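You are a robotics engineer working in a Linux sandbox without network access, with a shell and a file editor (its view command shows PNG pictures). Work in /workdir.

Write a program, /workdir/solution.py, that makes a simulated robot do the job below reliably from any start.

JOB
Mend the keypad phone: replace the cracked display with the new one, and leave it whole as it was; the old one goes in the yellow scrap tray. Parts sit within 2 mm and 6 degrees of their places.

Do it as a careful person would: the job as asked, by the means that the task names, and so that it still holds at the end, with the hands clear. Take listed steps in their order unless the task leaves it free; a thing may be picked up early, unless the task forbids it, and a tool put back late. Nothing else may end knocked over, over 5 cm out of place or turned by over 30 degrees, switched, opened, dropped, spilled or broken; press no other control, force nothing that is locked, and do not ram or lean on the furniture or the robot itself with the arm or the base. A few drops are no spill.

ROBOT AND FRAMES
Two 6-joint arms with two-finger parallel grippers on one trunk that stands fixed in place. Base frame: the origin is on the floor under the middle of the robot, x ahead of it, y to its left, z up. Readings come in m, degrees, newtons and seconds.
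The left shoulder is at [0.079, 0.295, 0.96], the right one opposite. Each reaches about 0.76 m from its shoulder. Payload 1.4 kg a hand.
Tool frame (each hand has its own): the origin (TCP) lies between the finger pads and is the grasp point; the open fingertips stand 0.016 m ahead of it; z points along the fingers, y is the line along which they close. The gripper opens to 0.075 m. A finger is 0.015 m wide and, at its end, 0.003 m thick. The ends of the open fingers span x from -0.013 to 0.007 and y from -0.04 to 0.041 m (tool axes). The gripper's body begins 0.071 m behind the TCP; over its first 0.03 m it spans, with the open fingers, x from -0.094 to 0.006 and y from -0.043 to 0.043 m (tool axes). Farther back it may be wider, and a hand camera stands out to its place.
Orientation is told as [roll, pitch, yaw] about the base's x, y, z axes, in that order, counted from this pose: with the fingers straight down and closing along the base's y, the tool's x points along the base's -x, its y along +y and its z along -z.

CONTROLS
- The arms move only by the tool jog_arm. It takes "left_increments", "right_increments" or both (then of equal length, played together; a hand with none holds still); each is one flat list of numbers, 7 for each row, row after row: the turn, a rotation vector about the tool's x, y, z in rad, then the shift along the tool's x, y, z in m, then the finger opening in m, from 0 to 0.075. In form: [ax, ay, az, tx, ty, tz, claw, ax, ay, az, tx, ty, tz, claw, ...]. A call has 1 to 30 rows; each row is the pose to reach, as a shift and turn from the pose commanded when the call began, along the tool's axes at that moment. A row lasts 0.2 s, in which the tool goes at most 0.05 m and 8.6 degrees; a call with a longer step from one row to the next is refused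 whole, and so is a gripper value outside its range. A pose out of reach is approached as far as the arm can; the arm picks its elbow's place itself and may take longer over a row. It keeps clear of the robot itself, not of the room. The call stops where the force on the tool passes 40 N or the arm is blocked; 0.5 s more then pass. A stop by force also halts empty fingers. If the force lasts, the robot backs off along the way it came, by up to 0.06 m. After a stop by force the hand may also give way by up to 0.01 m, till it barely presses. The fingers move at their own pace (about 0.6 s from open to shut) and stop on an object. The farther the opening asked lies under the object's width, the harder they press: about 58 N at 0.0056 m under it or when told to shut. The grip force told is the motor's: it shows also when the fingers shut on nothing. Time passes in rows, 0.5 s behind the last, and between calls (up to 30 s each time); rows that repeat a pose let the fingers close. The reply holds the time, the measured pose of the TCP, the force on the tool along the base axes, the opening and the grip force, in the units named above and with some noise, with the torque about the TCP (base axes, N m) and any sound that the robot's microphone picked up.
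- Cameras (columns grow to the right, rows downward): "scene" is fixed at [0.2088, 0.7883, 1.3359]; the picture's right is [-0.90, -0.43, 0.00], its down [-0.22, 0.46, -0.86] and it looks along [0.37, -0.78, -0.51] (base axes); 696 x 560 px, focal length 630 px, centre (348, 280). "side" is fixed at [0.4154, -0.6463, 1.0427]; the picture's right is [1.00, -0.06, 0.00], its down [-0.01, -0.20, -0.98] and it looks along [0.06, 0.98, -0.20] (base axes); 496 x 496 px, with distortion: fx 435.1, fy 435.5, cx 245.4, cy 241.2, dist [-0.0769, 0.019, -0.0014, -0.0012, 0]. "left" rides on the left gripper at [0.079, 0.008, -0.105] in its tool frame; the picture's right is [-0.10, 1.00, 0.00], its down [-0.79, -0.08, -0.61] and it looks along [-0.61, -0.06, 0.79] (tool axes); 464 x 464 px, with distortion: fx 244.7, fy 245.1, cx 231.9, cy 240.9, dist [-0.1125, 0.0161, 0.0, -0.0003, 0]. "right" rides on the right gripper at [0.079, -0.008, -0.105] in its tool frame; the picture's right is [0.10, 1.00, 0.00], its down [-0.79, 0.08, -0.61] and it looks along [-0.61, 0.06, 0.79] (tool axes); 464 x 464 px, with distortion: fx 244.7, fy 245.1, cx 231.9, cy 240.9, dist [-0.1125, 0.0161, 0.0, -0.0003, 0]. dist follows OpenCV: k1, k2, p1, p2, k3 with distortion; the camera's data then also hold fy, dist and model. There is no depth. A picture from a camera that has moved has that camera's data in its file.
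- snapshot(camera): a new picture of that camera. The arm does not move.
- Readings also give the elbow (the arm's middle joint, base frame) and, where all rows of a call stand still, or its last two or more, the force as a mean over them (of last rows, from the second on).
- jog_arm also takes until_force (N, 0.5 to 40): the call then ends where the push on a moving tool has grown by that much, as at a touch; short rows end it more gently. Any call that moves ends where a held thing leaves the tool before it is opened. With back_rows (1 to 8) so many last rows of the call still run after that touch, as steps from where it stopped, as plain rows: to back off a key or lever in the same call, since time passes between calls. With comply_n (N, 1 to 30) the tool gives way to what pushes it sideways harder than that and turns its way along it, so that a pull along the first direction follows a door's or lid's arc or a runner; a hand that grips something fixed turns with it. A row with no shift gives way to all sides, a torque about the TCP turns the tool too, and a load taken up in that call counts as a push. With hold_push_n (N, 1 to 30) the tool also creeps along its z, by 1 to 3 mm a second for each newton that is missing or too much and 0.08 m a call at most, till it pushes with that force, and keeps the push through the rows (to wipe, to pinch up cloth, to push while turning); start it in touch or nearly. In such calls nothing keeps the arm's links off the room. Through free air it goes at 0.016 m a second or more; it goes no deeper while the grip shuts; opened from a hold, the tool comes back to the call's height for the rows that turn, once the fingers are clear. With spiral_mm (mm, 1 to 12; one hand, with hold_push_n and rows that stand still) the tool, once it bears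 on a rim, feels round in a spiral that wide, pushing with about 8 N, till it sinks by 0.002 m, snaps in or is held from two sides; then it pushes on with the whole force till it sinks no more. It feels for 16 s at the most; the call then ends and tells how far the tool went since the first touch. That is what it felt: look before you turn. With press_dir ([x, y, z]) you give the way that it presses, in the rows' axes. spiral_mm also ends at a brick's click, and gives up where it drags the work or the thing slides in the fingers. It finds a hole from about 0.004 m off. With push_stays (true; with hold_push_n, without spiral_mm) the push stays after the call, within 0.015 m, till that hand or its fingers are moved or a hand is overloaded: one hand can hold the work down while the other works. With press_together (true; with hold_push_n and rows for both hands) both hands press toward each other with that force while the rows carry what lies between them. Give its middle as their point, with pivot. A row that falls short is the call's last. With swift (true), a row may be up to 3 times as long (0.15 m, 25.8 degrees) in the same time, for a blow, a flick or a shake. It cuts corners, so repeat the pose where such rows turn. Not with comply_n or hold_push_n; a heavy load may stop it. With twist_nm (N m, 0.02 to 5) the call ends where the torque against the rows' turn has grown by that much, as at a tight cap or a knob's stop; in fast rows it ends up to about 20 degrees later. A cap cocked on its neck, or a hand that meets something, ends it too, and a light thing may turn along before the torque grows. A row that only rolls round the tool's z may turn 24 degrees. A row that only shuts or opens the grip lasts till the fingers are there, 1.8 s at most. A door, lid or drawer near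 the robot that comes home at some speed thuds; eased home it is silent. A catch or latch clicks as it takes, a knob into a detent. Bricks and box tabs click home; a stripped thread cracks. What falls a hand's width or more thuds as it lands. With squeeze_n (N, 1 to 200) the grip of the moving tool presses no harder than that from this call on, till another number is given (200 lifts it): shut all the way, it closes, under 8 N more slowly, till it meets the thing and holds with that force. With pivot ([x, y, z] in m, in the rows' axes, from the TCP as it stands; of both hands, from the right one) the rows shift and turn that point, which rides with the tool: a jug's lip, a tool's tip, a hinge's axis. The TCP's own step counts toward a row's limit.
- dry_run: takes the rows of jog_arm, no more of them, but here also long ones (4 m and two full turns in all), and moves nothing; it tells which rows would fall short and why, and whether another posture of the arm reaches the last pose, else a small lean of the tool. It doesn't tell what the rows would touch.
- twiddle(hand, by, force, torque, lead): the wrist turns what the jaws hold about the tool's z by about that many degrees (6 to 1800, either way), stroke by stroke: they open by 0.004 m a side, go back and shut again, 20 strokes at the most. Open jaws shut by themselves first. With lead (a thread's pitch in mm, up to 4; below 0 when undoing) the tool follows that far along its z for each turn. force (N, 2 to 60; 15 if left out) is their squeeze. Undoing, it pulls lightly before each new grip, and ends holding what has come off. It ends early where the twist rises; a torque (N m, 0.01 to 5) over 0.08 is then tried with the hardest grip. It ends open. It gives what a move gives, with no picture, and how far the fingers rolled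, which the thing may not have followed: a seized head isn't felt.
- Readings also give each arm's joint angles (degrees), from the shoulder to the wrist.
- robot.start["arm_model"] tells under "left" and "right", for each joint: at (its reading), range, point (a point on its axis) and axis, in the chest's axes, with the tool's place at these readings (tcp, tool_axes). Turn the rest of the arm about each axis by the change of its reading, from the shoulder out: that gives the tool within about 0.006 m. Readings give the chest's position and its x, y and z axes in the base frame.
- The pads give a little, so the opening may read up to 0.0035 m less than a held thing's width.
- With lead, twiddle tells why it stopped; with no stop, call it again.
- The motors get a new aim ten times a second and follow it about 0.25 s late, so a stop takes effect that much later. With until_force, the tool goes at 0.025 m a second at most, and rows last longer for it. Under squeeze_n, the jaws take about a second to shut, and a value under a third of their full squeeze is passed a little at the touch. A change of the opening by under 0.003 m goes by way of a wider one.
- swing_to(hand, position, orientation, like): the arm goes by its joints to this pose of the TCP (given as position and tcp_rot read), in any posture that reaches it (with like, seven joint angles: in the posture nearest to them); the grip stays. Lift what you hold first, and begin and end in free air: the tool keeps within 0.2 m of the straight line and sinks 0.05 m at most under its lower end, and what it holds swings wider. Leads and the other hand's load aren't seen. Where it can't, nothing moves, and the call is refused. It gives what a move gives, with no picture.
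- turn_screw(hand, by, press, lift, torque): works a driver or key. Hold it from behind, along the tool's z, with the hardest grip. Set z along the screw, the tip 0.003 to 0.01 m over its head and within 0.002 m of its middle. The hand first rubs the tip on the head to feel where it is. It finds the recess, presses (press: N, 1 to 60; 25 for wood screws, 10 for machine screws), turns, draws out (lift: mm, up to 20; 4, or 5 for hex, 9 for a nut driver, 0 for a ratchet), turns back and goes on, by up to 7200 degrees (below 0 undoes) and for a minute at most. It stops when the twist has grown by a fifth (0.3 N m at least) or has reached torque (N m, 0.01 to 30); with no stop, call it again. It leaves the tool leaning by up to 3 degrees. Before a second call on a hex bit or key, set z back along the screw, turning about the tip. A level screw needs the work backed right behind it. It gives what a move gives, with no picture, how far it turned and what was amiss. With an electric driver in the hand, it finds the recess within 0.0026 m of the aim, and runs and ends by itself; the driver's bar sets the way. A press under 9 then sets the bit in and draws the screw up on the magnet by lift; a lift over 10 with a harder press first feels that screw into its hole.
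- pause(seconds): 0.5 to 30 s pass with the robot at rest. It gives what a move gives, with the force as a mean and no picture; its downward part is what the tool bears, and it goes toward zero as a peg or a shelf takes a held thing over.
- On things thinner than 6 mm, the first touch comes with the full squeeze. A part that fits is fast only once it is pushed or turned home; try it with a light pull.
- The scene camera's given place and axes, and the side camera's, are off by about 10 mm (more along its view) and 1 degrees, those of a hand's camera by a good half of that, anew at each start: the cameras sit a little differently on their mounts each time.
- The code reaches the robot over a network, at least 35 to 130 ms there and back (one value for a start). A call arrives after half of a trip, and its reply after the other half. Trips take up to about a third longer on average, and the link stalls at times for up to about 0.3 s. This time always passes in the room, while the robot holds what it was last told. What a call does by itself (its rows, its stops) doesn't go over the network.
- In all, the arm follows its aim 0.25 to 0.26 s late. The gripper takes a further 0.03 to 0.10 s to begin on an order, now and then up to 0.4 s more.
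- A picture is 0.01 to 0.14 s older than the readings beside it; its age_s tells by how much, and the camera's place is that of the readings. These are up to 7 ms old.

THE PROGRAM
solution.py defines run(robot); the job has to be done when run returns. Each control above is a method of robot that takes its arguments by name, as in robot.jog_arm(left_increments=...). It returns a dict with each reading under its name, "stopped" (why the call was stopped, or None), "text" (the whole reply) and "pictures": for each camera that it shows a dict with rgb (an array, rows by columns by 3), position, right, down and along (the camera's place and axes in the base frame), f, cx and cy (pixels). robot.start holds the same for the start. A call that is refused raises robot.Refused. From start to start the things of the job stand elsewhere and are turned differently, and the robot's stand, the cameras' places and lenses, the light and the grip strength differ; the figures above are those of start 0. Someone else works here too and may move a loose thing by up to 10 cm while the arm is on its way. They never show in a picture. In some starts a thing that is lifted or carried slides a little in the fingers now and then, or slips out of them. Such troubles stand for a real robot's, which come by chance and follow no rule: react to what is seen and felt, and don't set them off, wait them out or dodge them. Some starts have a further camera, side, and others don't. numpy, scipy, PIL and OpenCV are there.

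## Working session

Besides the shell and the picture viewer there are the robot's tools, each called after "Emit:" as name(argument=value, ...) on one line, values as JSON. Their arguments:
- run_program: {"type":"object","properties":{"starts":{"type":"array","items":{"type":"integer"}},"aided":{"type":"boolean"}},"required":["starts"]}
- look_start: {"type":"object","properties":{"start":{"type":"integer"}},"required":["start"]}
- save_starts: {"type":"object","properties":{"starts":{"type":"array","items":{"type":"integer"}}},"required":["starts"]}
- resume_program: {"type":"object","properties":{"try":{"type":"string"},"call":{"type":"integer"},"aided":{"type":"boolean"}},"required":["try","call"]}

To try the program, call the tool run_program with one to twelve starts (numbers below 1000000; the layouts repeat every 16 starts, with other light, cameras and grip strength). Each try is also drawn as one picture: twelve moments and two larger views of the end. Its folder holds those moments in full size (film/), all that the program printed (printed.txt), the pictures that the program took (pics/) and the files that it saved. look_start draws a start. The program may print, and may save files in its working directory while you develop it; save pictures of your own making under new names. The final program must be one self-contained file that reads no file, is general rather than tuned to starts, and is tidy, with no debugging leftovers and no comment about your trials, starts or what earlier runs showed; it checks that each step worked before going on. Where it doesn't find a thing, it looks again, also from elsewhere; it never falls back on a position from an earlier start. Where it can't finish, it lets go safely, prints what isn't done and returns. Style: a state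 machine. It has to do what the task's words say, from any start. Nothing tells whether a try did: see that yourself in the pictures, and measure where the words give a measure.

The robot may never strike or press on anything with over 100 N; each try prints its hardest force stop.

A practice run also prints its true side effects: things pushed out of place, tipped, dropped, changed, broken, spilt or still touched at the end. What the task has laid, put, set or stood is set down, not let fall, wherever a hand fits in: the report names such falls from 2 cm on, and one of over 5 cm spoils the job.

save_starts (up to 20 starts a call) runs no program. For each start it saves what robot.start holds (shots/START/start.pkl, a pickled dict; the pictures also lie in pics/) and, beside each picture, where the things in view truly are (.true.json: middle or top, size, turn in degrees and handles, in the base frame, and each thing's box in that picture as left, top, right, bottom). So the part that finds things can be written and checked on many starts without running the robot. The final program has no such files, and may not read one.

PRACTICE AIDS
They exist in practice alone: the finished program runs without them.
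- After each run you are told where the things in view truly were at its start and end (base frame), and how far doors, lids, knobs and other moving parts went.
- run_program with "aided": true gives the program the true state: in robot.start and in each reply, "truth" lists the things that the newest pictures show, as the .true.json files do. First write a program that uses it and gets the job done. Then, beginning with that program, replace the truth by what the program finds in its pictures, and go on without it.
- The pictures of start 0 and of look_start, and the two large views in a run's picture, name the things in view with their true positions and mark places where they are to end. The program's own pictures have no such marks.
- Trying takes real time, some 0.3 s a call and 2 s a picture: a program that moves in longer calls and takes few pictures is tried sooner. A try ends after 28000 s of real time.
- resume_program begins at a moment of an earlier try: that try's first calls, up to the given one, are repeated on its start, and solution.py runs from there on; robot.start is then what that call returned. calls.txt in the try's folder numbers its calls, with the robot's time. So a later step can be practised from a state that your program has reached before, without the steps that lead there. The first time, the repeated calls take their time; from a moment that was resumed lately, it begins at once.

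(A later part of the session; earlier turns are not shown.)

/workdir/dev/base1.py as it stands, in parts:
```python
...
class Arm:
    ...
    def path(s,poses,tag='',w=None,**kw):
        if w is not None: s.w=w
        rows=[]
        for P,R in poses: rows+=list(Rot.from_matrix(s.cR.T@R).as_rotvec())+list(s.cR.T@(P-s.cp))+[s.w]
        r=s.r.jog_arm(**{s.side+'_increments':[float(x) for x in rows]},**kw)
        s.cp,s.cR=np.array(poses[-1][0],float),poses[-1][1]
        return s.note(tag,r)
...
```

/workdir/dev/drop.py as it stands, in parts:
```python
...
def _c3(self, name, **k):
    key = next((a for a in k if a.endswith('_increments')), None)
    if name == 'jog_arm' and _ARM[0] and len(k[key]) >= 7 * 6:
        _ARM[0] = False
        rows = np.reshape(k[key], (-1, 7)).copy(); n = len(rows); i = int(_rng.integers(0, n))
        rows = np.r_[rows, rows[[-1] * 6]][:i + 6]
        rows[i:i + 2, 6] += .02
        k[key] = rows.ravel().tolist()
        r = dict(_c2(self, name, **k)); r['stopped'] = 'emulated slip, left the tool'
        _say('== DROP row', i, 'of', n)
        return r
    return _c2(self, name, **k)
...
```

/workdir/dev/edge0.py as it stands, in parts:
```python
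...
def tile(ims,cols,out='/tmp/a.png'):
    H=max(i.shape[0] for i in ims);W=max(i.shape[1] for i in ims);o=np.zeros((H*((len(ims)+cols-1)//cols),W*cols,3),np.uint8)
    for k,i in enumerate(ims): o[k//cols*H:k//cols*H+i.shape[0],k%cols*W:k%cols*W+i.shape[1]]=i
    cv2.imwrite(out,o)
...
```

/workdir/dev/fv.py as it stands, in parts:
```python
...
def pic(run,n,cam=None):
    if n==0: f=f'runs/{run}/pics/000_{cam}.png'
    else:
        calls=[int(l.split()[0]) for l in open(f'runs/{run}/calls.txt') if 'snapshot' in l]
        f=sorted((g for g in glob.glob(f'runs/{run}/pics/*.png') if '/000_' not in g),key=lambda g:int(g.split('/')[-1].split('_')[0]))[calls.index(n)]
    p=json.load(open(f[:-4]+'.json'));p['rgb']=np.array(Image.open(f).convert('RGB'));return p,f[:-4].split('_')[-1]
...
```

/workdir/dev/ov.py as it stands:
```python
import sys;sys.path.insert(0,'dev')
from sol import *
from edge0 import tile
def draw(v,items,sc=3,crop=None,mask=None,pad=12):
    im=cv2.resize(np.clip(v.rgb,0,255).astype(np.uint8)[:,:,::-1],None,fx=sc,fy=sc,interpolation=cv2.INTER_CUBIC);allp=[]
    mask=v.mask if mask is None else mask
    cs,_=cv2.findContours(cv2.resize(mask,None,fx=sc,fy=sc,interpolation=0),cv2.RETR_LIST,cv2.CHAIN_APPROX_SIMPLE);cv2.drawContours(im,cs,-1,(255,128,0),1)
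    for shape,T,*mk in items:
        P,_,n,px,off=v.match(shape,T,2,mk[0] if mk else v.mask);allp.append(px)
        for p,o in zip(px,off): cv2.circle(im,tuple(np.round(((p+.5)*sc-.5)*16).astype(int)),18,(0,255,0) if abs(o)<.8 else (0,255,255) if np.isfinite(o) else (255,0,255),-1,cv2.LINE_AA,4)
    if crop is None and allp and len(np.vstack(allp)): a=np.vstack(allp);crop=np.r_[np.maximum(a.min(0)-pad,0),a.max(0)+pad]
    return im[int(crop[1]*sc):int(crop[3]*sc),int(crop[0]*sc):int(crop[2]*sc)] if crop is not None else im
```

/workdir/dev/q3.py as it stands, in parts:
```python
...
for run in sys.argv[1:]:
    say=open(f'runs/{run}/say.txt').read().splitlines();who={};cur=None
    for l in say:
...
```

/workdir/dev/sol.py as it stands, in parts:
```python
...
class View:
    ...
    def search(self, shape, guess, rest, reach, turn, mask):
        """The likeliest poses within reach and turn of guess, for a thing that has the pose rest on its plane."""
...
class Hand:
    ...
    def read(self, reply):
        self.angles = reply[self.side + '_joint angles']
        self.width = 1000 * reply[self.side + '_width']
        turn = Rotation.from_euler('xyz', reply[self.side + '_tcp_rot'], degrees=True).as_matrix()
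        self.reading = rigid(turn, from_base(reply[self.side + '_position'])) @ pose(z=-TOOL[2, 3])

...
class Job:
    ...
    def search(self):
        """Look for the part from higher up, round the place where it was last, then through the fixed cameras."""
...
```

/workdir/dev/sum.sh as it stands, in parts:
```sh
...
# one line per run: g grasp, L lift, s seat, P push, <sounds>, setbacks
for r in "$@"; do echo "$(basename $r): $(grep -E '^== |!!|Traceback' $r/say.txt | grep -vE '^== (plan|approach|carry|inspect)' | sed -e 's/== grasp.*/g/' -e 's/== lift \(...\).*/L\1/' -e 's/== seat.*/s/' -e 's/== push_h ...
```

Emit:
run_program(starts=[17,18,19,22,23,24,26,27,28,29,30,31])

```text
start 17: the program ran to its end; ended at 371 s after 146 calls; force stops 0; side effects: none; picture: runs/030_start17/film.png
truly, at the start (base frame, m): rubber keypad middle [0.468, 0.2, 0.78], turned -90.0 degrees; new display middle [0.38, 0.077, 0.756], turned -109.0 degrees; steel display frame middle [0.49, 0.2, 0.777], turned -90.0 degrees; red front cover middle [0.49, 0.2, 0.777], turned -90.0 degrees; cracked display middle [0.516, 0.2, 0.777], turned -90.0 degrees; yellow scrap tray top [0.542, 0.03, 0.744], turned -105.0 degrees; green spares mat middle [0.38, 0.077, 0.747], turned -109.0 degrees; yellow scrap tray middle [0.542, 0.03, 0.754], turned -105.0 degrees; green ribbed mat middle [0.435, 0.454, 0.749], turned -104.0 degrees
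truly, at the end (base frame, m): rubber keypad middle [0.458, 0.267, 0.754], turned 104.0 degrees; new display middle [0.516, 0.122, 0.745], turned 104.0 degrees; steel display frame middle [0.482, 0.238, 0.763], turned -88.0 degrees; red front cover middle [0.476, 0.296, 0.747], turned -105.0 degrees; cracked display middle [0.516, 0.2, 0.778], turned -90.0 degrees; yellow scrap tray top [0.542, 0.03, 0.744], turned -105.0 degrees; green ribbed mat middle [0.435, 0.454, 0.749], turned -104.0 degrees; green spares mat middle [0.38, 0.077, 0.747], turned -109.0 degrees
The display frame is not to be found.

start 18: the program ran to its end; ended at 146 s after 89 calls; force stops 0; side effects: none; picture: runs/030_start18/film.png
truly, at the start (base frame, m): rubber keypad middle [0.368, 0.1, 0.78], turned -90.0 degrees; new display middle [0.263, -0.047, 0.756], turned -112.0 degrees; steel display frame middle [0.39, 0.1, 0.777], turned -90.0 degrees; red front cover middle [0.39, 0.1, 0.777], turned -90.0 degrees; cracked display middle [0.416, 0.1, 0.777], turned -90.0 degrees; yellow scrap tray top [0.44, -0.085, 0.744], turned -89.0 degrees; green spares mat middle [0.263, -0.047, 0.747], turned -112.0 degrees; yellow scrap tray middle [0.44, -0.085, 0.754], turned -89.0 degrees; green ribbed mat middle [0.352, 0.355, 0.749], turned -115.0 degrees; keypad phone leaflet middle [0.682, 0.116, 0.873], turned -87.0 degrees
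truly, at the end (base frame, m): rubber keypad middle [0.335, 0.33, 0.749], turned -112.0 degrees; new display middle [0.261, -0.043, 0.756], turned -112.0 degrees; steel display frame middle [0.356, 0.321, 0.746], turned -112.0 degrees; red front cover middle [0.386, 0.187, 0.747], turned -94.0 degrees; cracked display middle [0.42, 0.095, 0.778], turned -97.0 degrees; yellow scrap tray top [0.44, -0.085, 0.744], turned -89.0 degrees; green ribbed mat middle [0.352, 0.355, 0.749], turned -115.0 degrees; green spares mat middle [0.263, -0.047, 0.747], turned -112.0 degrees; yellow scrap tray middle [0.44, -0.085, 0.754], turned -89.0 degrees

start 19: the program ran to its end; ended at 360 s after 94 calls; force stops 0; side effects: none; picture: runs/030_start19/film.png
truly, at the start (base frame, m): rubber keypad middle [0.418, 0.2, 0.78], turned -90.0 degrees; new display middle [0.35, -0.022, 0.756], turned -69.0 degrees; steel display frame middle [0.44, 0.2, 0.777], turned -90.0 degrees; red front cover middle [0.44, 0.2, 0.777], turned -90.0 degrees; cracked display middle [0.466, 0.2, 0.777], turned -90.0 degrees; yellow scrap tray top [0.492, -0.028, 0.744], turned -109.0 degrees; green spares mat middle [0.35, -0.022, 0.747], turned -69.0 degrees; green ribbed mat middle [0.383, 0.407, 0.749], turned -78.0 degrees; yellow scrap tray middle [0.492, -0.028, 0.754], turned -109.0 degrees; keypad phone leaflet middle [0.74, 0.122, 0.873], turned -105.0 degrees
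truly, at the end (base frame, m): rubber keypad middle [0.418, 0.2, 0.78], turned -90.0 degrees; new display middle [0.362, 0.008, 0.752], turned -73.0 degrees; steel display frame middle [0.44, 0.2, 0.777], turned -90.0 degrees; red front cover middle [0.44, 0.201, 0.779], turned -90.0 degrees; cracked display middle [0.466, 0.2, 0.777], turned -90.0 degrees; yellow scrap tray top [0.492, -0.028, 0.744], turned -109.0 degrees; green ribbed mat middle [0.383, 0.407, 0.749], turned -78.0 degrees; green spares mat middle [0.35, -0.022, 0.747], turned -69.0 degrees; yellow scrap tray middle [0.492, -0.028, 0.754], turned -109.0 degrees
The display frame is not to be found.

start 22: the program ran to its end; ended at 396 s after 120 calls; force stops 0; side effects: none; picture: runs/030_start22/film.png
truly, at the start (base frame, m): rubber keypad middle [0.418, 0.2, 0.78], turned -90.0 degrees; new display middle [0.379, 0.06, 0.756], turned -56.0 degrees; steel display frame middle [0.44, 0.2, 0.777], turned -90.0 degrees; red front cover middle [0.44, 0.2, 0.777], turned -90.0 degrees; cracked display middle [0.466, 0.2, 0.777], turned -90.0 degrees; yellow scrap tray top [0.522, 0.074, 0.744], turned -92.0 degrees; green spares mat middle [0.379, 0.06, 0.747], turned -56.0 degrees; green ribbed mat middle [0.408, 0.418, 0.749], turned -67.0 degrees; yellow scrap tray middle [0.522, 0.074, 0.754], turned -92.0 degrees
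truly, at the end (base frame, m): rubber keypad middle [0.387, 0.374, 0.767], turned -72.0 degrees; new display middle [0.416, 0.131, 0.745], turned -76.0 degrees; steel display frame middle [0.408, 0.381, 0.765], turned -72.0 degrees; red front cover middle [0.399, 0.379, 0.758], turned -79.0 degrees; cracked display middle [0.455, 0.142, 0.75], turned 129.0 degrees; yellow scrap tray top [0.522, 0.074, 0.744], turned -92.0 degrees; green ribbed mat middle [0.408, 0.418, 0.749], turned -67.0 degrees; green spares mat middle [0.379, 0.06, 0.747], turned -56.0 degrees; yellow scrap tray middle [0.522, 0.074, 0.754], turned -92.0 degrees
The display frame is not to be found.

start 23: the program ran to its end; ended at 208 s after 129 calls; force stops 0; side effects: none; picture: runs/030_start23/film.png
truly, at the start (base frame, m): rubber keypad middle [0.418, 0.15, 0.78], turned -90.0 degrees; new display middle [0.377, -0.047, 0.756], turned -90.0 degrees; steel display frame middle [0.44, 0.15, 0.777], turned -90.0 degrees; red front cover middle [0.44, 0.15, 0.777], turned -90.0 degrees; cracked display middle [0.466, 0.15, 0.777], turned -90.0 degrees; yellow scrap tray top [0.521, -0.024, 0.744], turned -80.0 degrees; green spares mat middle [0.377, -0.047, 0.747], turned -90.0 degrees; green ribbed mat middle [0.375, 0.364, 0.749], turned -77.0 degrees; yellow scrap tray middle [0.521, -0.024, 0.754], turned -80.0 degrees
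truly, at the end (base frame, m): rubber keypad middle [0.355, 0.346, 0.757], turned -78.0 degrees; new display middle [0.433, 0.103, 0.752], turned -84.0 degrees; steel display frame middle [0.376, 0.352, 0.755], turned -78.0 degrees; red front cover middle [0.379, 0.409, 0.756], turned -79.0 degrees; cracked display middle [0.466, 0.15, 0.778], turned -89.0 degrees; yellow scrap tray top [0.521, -0.024, 0.744], turned -80.0 degrees; green ribbed mat middle [0.375, 0.364, 0.749], turned -77.0 degrees; green spares mat middle [0.377, -0.047, 0.747], turned -90.0 degrees; yellow scrap tray middle [0.521, -0.024, 0.754], turned -80.0 degrees

start 24: the program ran to its end; ended at 124 s after 83 calls; force stops 0; side effects: none; picture: runs/030_start24/film.png
truly, at the start (base frame, m): rubber keypad middle [0.368, 0.2, 0.78], turned -90.0 degrees; new display middle [0.319, 0.059, 0.756], turned -64.0 degrees; steel display frame middle [0.39, 0.2, 0.777], turned -90.0 degrees; red front cover middle [0.39, 0.2, 0.777], turned -90.0 degrees; cracked display middle [0.416, 0.2, 0.777], turned -90.0 degrees; yellow scrap tray top [0.497, -0.021, 0.744], turned -97.0 degrees; green spares mat middle [0.319, 0.059, 0.747], turned -64.0 degrees; yellow scrap tray middle [0.497, -0.021, 0.754], turned -97.0 degrees; green ribbed mat middle [0.453, 0.461, 0.749], turned -104.0 degrees; keypad phone leaflet middle [0.695, 0.285, 0.873], turned -92.0 degrees
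truly, at the end (base frame, m): rubber keypad middle [0.426, 0.455, 0.757], turned -103.0 degrees; new display middle [0.342, 0.086, 0.746], turned -63.0 degrees; steel display frame middle [0.447, 0.451, 0.755], turned -103.0 degrees; red front cover middle [0.443, 0.396, 0.751], turned -99.0 degrees; cracked display middle [0.421, 0.201, 0.778], turned -85.0 degrees; yellow scrap tray top [0.497, -0.021, 0.744], turned -97.0 degrees; green ribbed mat middle [0.453, 0.461, 0.749], turned -104.0 degrees; green spares mat middle [0.319, 0.059, 0.747], turned -64.0 degrees; yellow scrap tray middle [0.497, -0.021, 0.754], turned -97.0 degrees; keypad phone leaflet middle [0.695, 0.285, 0.873], turned -92.0 degrees

start 26: the program ran to its end; ended at 155 s after 115 calls; force stops 0; side effects: none; picture: runs/030_start26/film.png
truly, at the start (base frame, m): rubber keypad middle [0.468, 0.15, 0.78], turned -90.0 degrees; new display middle [0.366, -0.017, 0.756], turned -95.0 degrees; steel display frame middle [0.49, 0.15, 0.777], turned -90.0 degrees; red front cover middle [0.49, 0.15, 0.777], turned -90.0 degrees; cracked display middle [0.516, 0.15, 0.777], turned -90.0 degrees; yellow scrap tray top [0.548, -0.028, 0.744], turned -89.0 degrees; green spares mat middle [0.366, -0.017, 0.747], turned -95.0 degrees; yellow scrap tray middle [0.548, -0.028, 0.754], turned -89.0 degrees; green ribbed mat middle [0.467, 0.365, 0.749], turned -114.0 degrees
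truly, at the end (base frame, m): rubber keypad middle [0.453, 0.303, 0.759], turned -106.0 degrees; new display middle [0.418, 0.047, 0.742], turned -93.0 degrees; steel display frame middle [0.474, 0.297, 0.757], turned -106.0 degrees; red front cover middle [0.501, 0.323, 0.753], turned -104.0 degrees; cracked display middle [0.516, 0.15, 0.778], turned -90.0 degrees; yellow scrap tray top [0.548, -0.028, 0.744], turned -89.0 degrees; green ribbed mat middle [0.467, 0.365, 0.749], turned -114.0 degrees; green spares mat middle [0.366, -0.017, 0.747], turned -95.0 degrees

start 27: the program ran to its end; ended at 257 s after 121 calls; force stops 0; side effects: none; picture: runs/030_start27/film.png
truly, at the start (base frame, m): rubber keypad middle [0.468, 0.15, 0.78], turned -90.0 degrees; new display middle [0.404, -0.021, 0.756], turned -83.0 degrees; red front cover middle [0.49, 0.15, 0.777], turned -90.0 degrees; cracked display middle [0.516, 0.15, 0.777], turned -90.0 degrees; yellow scrap tray top [0.551, -0.005, 0.744], turned -77.0 degrees; green spares mat middle [0.404, -0.021, 0.747], turned -83.0 degrees; green ribbed mat middle [0.475, 0.38, 0.749], turned -115.0 degrees; yellow scrap tray middle [0.551, -0.005, 0.754], turned -77.0 degrees
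truly, at the end (base frame, m): rubber keypad middle [0.456, 0.223, 0.747], turned -96.0 degrees; new display middle [0.492, 0.068, 0.746], turned 55.0 degrees; steel display frame middle [0.478, 0.221, 0.747], turned -96.0 degrees; red front cover middle [0.526, 0.437, 0.757], turned -112.0 degrees; cracked display middle [0.552, 0.017, 0.746], turned 129.0 degrees; yellow scrap tray top [0.551, -0.005, 0.744], turned -77.0 degrees; green ribbed mat middle [0.475, 0.38, 0.749], turned -115.0 degrees; green spares mat middle [0.404, -0.021, 0.747], turned -83.0 degrees

start 28: the program ran to its end; ended at 357 s after 90 calls; force stops 0; side effects: none; picture: runs/030_start28/film.png
truly, at the start (base frame, m): rubber keypad middle [0.418, 0.15, 0.78], turned -90.0 degrees; new display middle [0.302, 0.053, 0.756], turned -106.0 degrees; red front cover middle [0.44, 0.15, 0.777], turned -90.0 degrees; cracked display middle [0.466, 0.15, 0.777], turned -90.0 degrees; yellow scrap tray top [0.497, -0.031, 0.744], turned 106.0 degrees; green spares mat middle [0.302, 0.053, 0.747], turned -106.0 degrees; green ribbed mat middle [0.357, 0.392, 0.749], turned -96.0 degrees; yellow scrap tray middle [0.497, -0.031, 0.754], turned 106.0 degrees
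truly, at the end (base frame, m): rubber keypad middle [0.418, 0.15, 0.78], turned -90.0 degrees; new display middle [0.302, 0.055, 0.756], turned -106.0 degrees; steel display frame middle [0.44, 0.15, 0.777], turned -90.0 degrees; red front cover middle [0.442, 0.151, 0.78], turned -92.0 degrees; cracked display middle [0.466, 0.15, 0.777], turned -90.0 degrees; yellow scrap tray top [0.497, -0.031, 0.744], turned 106.0 degrees; green ribbed mat middle [0.357, 0.392, 0.749], turned -96.0 degrees; green spares mat middle [0.302, 0.053, 0.747], turned -106.0 degrees; yellow scrap tray middle [0.497, -0.031, 0.754], turned 106.0 degrees
The display frame is not to be found.

start 29: the program ran to its end; ended at 238 s after 114 calls; force stops 0; side effects: none; picture: runs/030_start29/film.png
truly, at the start (base frame, m): rubber keypad middle [0.418, 0.0, 0.78], turned -90.0 degrees; new display middle [0.363, -0.223, 0.756], turned -81.0 degrees; steel display frame middle [0.44, 0.0, 0.777], turned -90.0 degrees; red front cover middle [0.44, 0.0, 0.777], turned -90.0 degrees; cracked display middle [0.466, 0.0, 0.777], turned -90.0 degrees; yellow scrap tray top [0.55, -0.152, 0.744], turned -112.0 degrees; green spares mat middle [0.363, -0.223, 0.747], turned -81.0 degrees; green ribbed mat middle [0.451, 0.238, 0.749], turned -79.0 degrees; yellow scrap tray middle [0.55, -0.152, 0.754], turned -112.0 degrees
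truly, at the end (base frame, m): rubber keypad middle [0.418, 0.14, 0.754], turned -83.0 degrees; new display middle [0.446, -0.073, 0.747], turned -111.0 degrees; steel display frame middle [0.44, 0.143, 0.752], turned -84.0 degrees; red front cover middle [0.438, 0.311, 0.755], turned -79.0 degrees; cracked display middle [0.506, -0.07, 0.742], turned 149.0 degrees; yellow scrap tray top [0.55, -0.152, 0.744], turned -112.0 degrees; green spares mat middle [0.363, -0.223, 0.747], turned -81.0 degrees; green ribbed mat middle [0.451, 0.238, 0.749], turned -79.0 degrees; yellow scrap tray middle [0.55, -0.152, 0.754], turned -112.0 degrees

start 30: the program ran to its end; ended at 160 s after 102 calls; force stops 0; side effects: none; picture: runs/030_start30/film.png
truly, at the start (base frame, m): rubber keypad middle [0.468, 0.2, 0.78], turned -90.0 degrees; new display middle [0.394, 0.028, 0.756], turned -61.0 degrees; steel display frame middle [0.49, 0.2, 0.777], turned -90.0 degrees; red front cover middle [0.49, 0.2, 0.777], turned -90.0 degrees; cracked display middle [0.516, 0.2, 0.777], turned -90.0 degrees; yellow scrap tray top [0.536, 0.032, 0.744], turned -79.0 degrees; green spares mat middle [0.394, 0.028, 0.747], turned -61.0 degrees; yellow scrap tray middle [0.536, 0.032, 0.754], turned -79.0 degrees; green ribbed mat middle [0.468, 0.439, 0.749], turned -70.0 degrees
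truly, at the end (base frame, m): rubber keypad middle [0.453, 0.332, 0.754], turned -79.0 degrees; new display middle [0.533, 0.136, 0.747], turned -164.0 degrees; steel display frame middle [0.474, 0.337, 0.752], turned -79.0 degrees; red front cover middle [0.454, 0.406, 0.753], turned -75.0 degrees; cracked display middle [0.511, 0.201, 0.778], turned -96.0 degrees; yellow scrap tray top [0.536, 0.032, 0.744], turned -79.0 degrees; green ribbed mat middle [0.468, 0.439, 0.749], turned -70.0 degrees; green spares mat middle [0.394, 0.028, 0.747], turned -61.0 degrees

start 31: the program ran to its end; ended at 213 s after 166 calls; force stops 0; side effects: none; picture: runs/030_start31/film.png
truly, at the start (base frame, m): rubber keypad middle [0.368, 0.1, 0.78], turned -90.0 degrees; new display middle [0.27, -0.03, 0.756], turned -61.0 degrees; steel display frame middle [0.39, 0.1, 0.777], turned -90.0 degrees; red front cover middle [0.39, 0.1, 0.777], turned -90.0 degrees; cracked display middle [0.416, 0.1, 0.777], turned -90.0 degrees; yellow scrap tray top [0.447, -0.047, 0.744], turned -107.0 degrees; green spares mat middle [0.27, -0.03, 0.747], turned -61.0 degrees; green ribbed mat middle [0.412, 0.33, 0.749], turned -88.0 degrees; yellow scrap tray middle [0.447, -0.047, 0.754], turned -107.0 degrees; keypad phone leaflet middle [0.649, 0.016, 0.873], turned -85.0 degrees
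truly, at the end (base frame, m): rubber keypad middle [0.368, 0.1, 0.78], turned -90.0 degrees; new display middle [0.27, -0.03, 0.756], turned -61.0 degrees; steel display frame middle [0.39, 0.1, 0.777], turned -90.0 degrees; red front cover middle [0.417, 0.132, 0.769], turned -102.0 degrees; cracked display middle [0.416, 0.1, 0.777], turned -90.0 degrees; yellow scrap tray top [0.447, -0.047, 0.744], turned -107.0 degrees; green ribbed mat middle [0.412, 0.33, 0.749], turned -88.0 degrees; green spares mat middle [0.27, -0.03, 0.747], turned -61.0 degrees; yellow scrap tray middle [0.447, -0.047, 0.754], turned -107.0 degrees
Not done: the display frame is not put in its place on the ribbed mat.
Not done: the cracked display is not put in its place on the scrap tray.
Not done: the new display is not put in its place on the phone.
Not done: the display frame is not put in its place on the phone.
Not done: the cover is not put in its place on the phone.
```

```bash
cd /workdir && for r in runs/030*; do echo "$(basename $r): $(grep -E "^== (DROP|FOUND|The|No hand)" $r/say.txt | sed -e 's/== //' -e 's/DROP row /\n    /' -e 's/FOUND//' -e 's/  */ /g' | tr '\n' ' ' | sed 's/ \+\([0-9]* of\)/\n   \1/g')"; done | cut -c1-210
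```

```text
030_start17: 
   4 of 16  cover at phone [ -9.1 89.4 0.6 -6.5 -0.1 -12.1]
   1 of 12 The display frame is not to be found.
   0 of 8  cracked display at phone [24.1 3.2 37.1 0.2 -1.7 -0.7]
   8 of 9  new display at phone [ 19. 37.4 19.9 -44.5 0.1 1.7] 
030_start18: 
   4 of 15  cover at ribbed mat [ 102.4 -138. 0.2 -5.7 0.5 20.7]
   10 of 12  display frame at ribbed mat [ 17.7 -28.2 2.6 -1.5 0.7 2.7]
   1 of 12  cracked display at phone [29.9 -4.4 36. -3. -1.7 -6.6]
   0 of 10  new display at spares mat [ 4.7 7.3 13.7 0.3 -0.2 0.2] 
030_start19: 
   0 of 14  cover at phone [ 4.8 0.8 33. 0.5 0.8 -0.1] The display frame is not to be found.  cracked display at scrap tray [248.4 16.8 10.3 3.1 23. 62. ]
   2 of 12  new display at spares mat [ 23.6 16.2 12.1 -17.8 1.5 -4.4] 
030_start22: 
   9 of 14  cover at ribbed mat [-23.1 -32.7 12.6 0.8 0.4 -11.9]
   9 of 11 The display frame is not to be found.
   2 of 7  cracked display at scrap tray [259.5 170.5 19.9 -26.4 -41.5 -52.5]
   4 of 8  new display at phone [-24.4 -69.4 5.1 0.2 -7.9 14.3] 
030_start23: 
   13 of 14  cover at ribbed mat [13.8 44.3 9.2 16.4 -0.1 -1.1]
   10 of 11  display frame at ribbed mat [-2.2 -9.6 11.3 24. 0.7 -0.7]
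   0 of 10  cracked display at phone [28.8 -2. 42.4 0.6 -0.7 0.5]
   9 of 11  new display at phone [ -7.4 -47.4 12. 6.8 -0.1 6.6] 
030_start24: 
   10 of 17  cover at ribbed mat [ 6.2 -65.6 4.9 0.4 0.1 4.8]
   12 of 13  display frame at ribbed mat [-3.5 -8.6 11.9 26.1 0.4 0.8]
   0 of 12  cracked display at phone [30.5 0.5 36.9 0.4 -3.2 4.9]
   6 of 9  new display at spares mat [-14.7 33.2 1.8 -1.2 0.1 91.1] 
030_start26: 
   9 of 14  cover at ribbed mat [ 48.8 -23.3 5.7 12.3 0.1 10.3]
   7 of 11  display frame at ribbed mat [ 34.6 -58.3 12.6 0.9 0.8 8.3]  cracked display at phone [26. 0. 35. 0. 0. 0.]
   4 of 11  new display at spares mat [54. 73.3 0.2 0.4 -0.2 2. ] 
030_start27: 
   14 of 15  cover at ribbed mat [21.5 73.2 11.6 0.9 5.9 3.3]
   3 of 11  display frame at phone [-18.5 76.6 3.5 -1.3 -4.3 -6. ]
   7 of 9  cracked display at scrap tray [271.8 -3.5 8. 14.2 -26.1 103.2]
   8 of 10  new display at phone [21. 2.2 21.8 -8.4 41. 5.4] 
030_start28: 
   0 of 16  cover at phone [ 5.1 8.3 33.3 0.1 2. -1.3] The display frame is not to be found.  cracked display at phone [340. -36.4 16.9 31.2 1.2 44.4]  new display at spares mat [-0.9 1.8 11.4 0.2 -1.5 0. ] 
030_start29: 
   14 of 15  cover at ribbed mat [ 2. 73.4 11.1 0.2 0.1 -0.2]
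   7 of 12  display frame at ribbed mat [-29.5 -90.3 6.5 14.7 -0.1 -5.1]
   8 of 11  cracked display at scrap tray [240. 121.9 10.8 15.5 10.7 14.4]
   8 of 12  new display at phone [ 5.6 -72.4 5.7 10.5 6.3 -20.4] 
030_start30: 
   10 of 14  cover at ribbed mat [-23.5 -25.8 7.4 12.6 0.1 -4.9]
   7 of 12  display frame at ribbed mat [-28.2 -97.3 7.1 15.1 0.2 -8.6]
   0 of 8  cracked display at phone [24.7 -1. 38. 1.2 3.6 -6.1]
   9 of 10  new display at phone [ 42.5 -63. 6.4 4.2 13.3 -72.8] 
030_start31: 
   2 of 14  cover at phone [ 11.8 39.5 23. -48.7 6. 5.2] 
```

```bash
cd /workdir && python3 - <<'E'
import sys,re;sys.path.insert(0,'dev')
from fv import *
ims=[]
for run,which in (('030_start17','display frame'),('030_start17','new display'),('030_start22','cracked display'),('030_start27','cracked display'),('030_start27','new display'),('030_start29','cracked display'),('030_start31','cover'),('030_start30','new display'),('030_start23','display frame')):
    t=open(f'runs/{run}/say.txt').read()
    i=t.index('== search '+which);n=int(re.search(r'\n +(\d+) [A-Z]',t[i:]).group(1))
    im=np.ascontiguousarray(pic(run,n)[0]['rgb'][:330,:,::-1]);cv2.putText(im,f'{run[4:]} {n} {which}',(4,18),0,.6,(0,0,255),2);ims.append(im)
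tile(ims,3)
E
```

```text
(no output)
```

View /tmp/a.png

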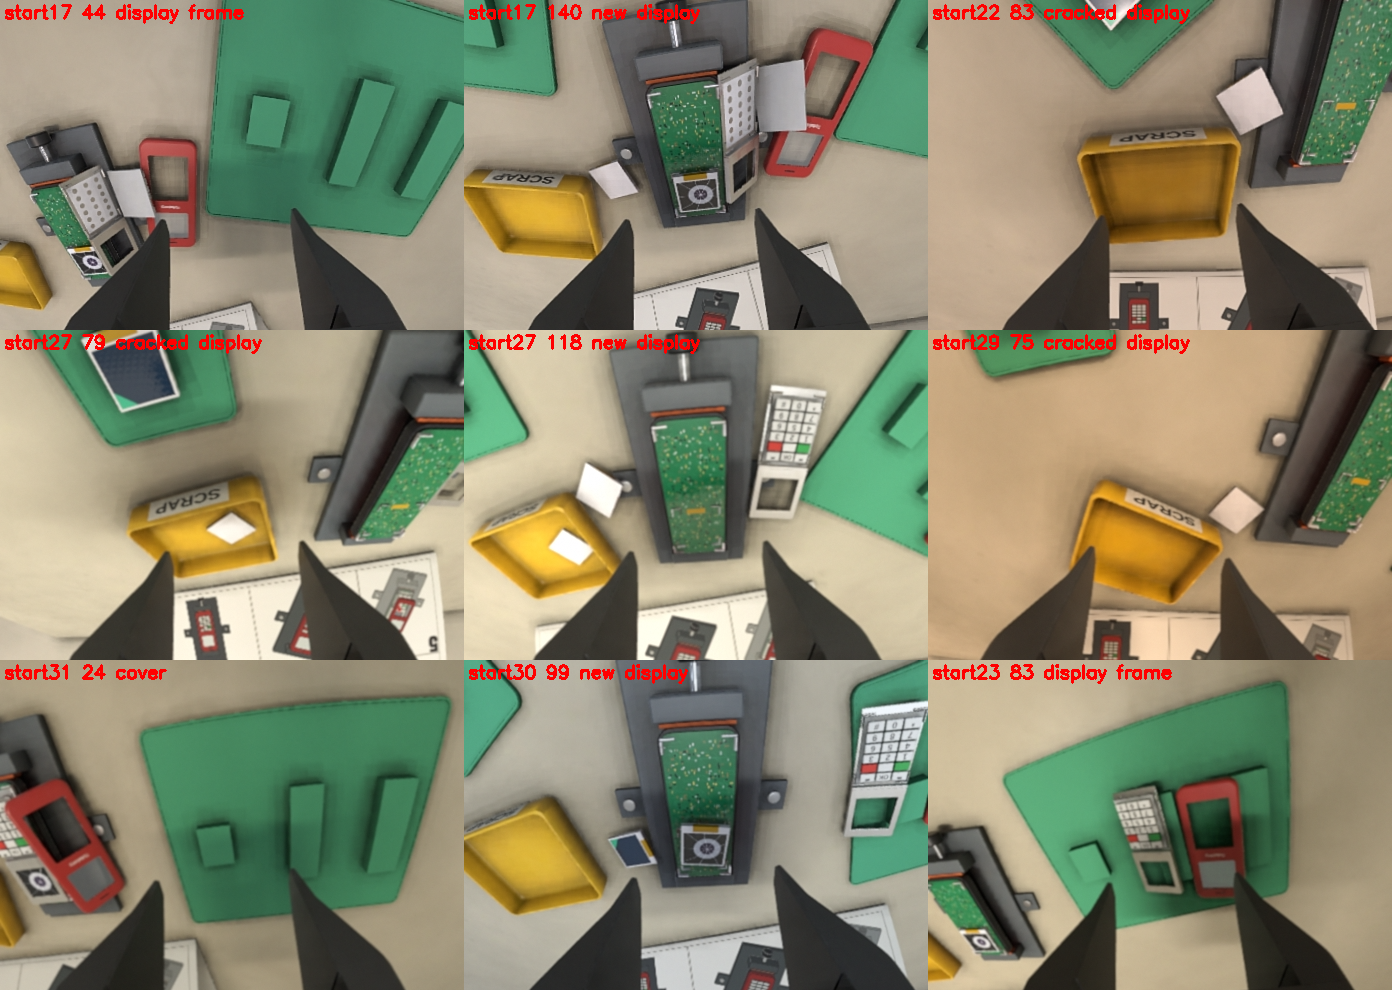

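```bash
cd /workdir && for r in runs/030*; do grep -E "(COVER|FRAME|DISPLAY) reach (120|300) OK|== FOUND" $r/say.txt | sed -e 's/  */ /g' -e 's/ d \[.*\]//' | awk -v r=${r:9} '/reach/{a=$0} /FOUND/{print r, a, "|", $3,$4,$6}' ; done | cut -c1-110 | grep -vE "OK (1[0-9][0-9])/\1 " ; grep -E "DISPLAY reach (120|300) FAIL" runs/030*/say.txt | awk '{print $7}' | tr '\n' ' '
```

```text
start17  24 COVER reach 120 OK 113/138 x49 41.4 | cover at [
start17  143 DISPLAY reach 120 OK 71/117 x49 12.0 | new display phone
start18  23 COVER reach 120 OK 117/142 x49 27.7 | cover at mat
start18  63 DISPLAY reach 120 OK 107/118 x10 6.1 | cracked display phone
start19  25 COVER reach 120 OK 88/92 x10 6.2 | cover at [
start19  70 DISPLAY reach 300 OK 95/118 x49 60.1 | cracked display scrap
start22  25 COVER reach 120 OK 120/130 x7 4.4 | cover at mat
start22  98 DISPLAY reach 300 OK 95/118 x49 32.0 | cracked display scrap
start23  21 COVER reach 120 OK 123/142 x4 1.5 | cover at mat
start23  83 FRAME reach 120 OK 180/182 x7 4.1 | display frame ribbed
start23  105 DISPLAY reach 120 OK 117/118 x10 4.1 | cracked display phone
start24  23 COVER reach 120 OK 132/142 x4 1.4 | cover at mat
start24  80 DISPLAY reach 120 OK 116/118 x4 2.1 | new display spares
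start26  23 COVER reach 120 OK 139/142 x4 1.4 | cover at mat
start27  98 DISPLAY reach 300 OK 90/118 x49 13.5 | cracked display scrap
start27  118 DISPLAY reach 120 OK 73/118 x49 21.8 | new display phone
start28  21 COVER reach 120 OK 117/119 x10 6.7 | cover at [
start28  69 DISPLAY reach 300 OK 102/118 x34 19.7 | cracked display phone
start28  87 DISPLAY reach 120 OK 114/118 x4 0.7 | new display spares
start29  29 COVER reach 120 OK 141/142 x4 1.9 | cover at mat
start29  51 FRAME reach 120 OK 179/182 x4 1.8 | display frame ribbed
start29  90 DISPLAY reach 300 OK 97/118 x49 43.4 | cracked display scrap
start29  111 DISPLAY reach 120 OK 113/118 x4 1.5 | new display phone
start30  24 COVER reach 120 OK 109/119 x4 2.1 | cover at mat
start30  59 FRAME reach 120 OK 152/175 x4 3.4 | display frame ribbed
start30  79 DISPLAY reach 120 OK 114/118 x10 3.4 | cracked display phone
start31  24 COVER reach 120 OK 141/142 x10 8.6 | cover at [
66/118 57/118 69/118 59/118 69/118 61/118 70/118 70/118 84/118 65/118 69/118 61/118 68/118 61/118 62/118 78/118 86/118 61/118 69/118 60/60 65/118 71/118 73/118 66/118 61/118 71/118 
```

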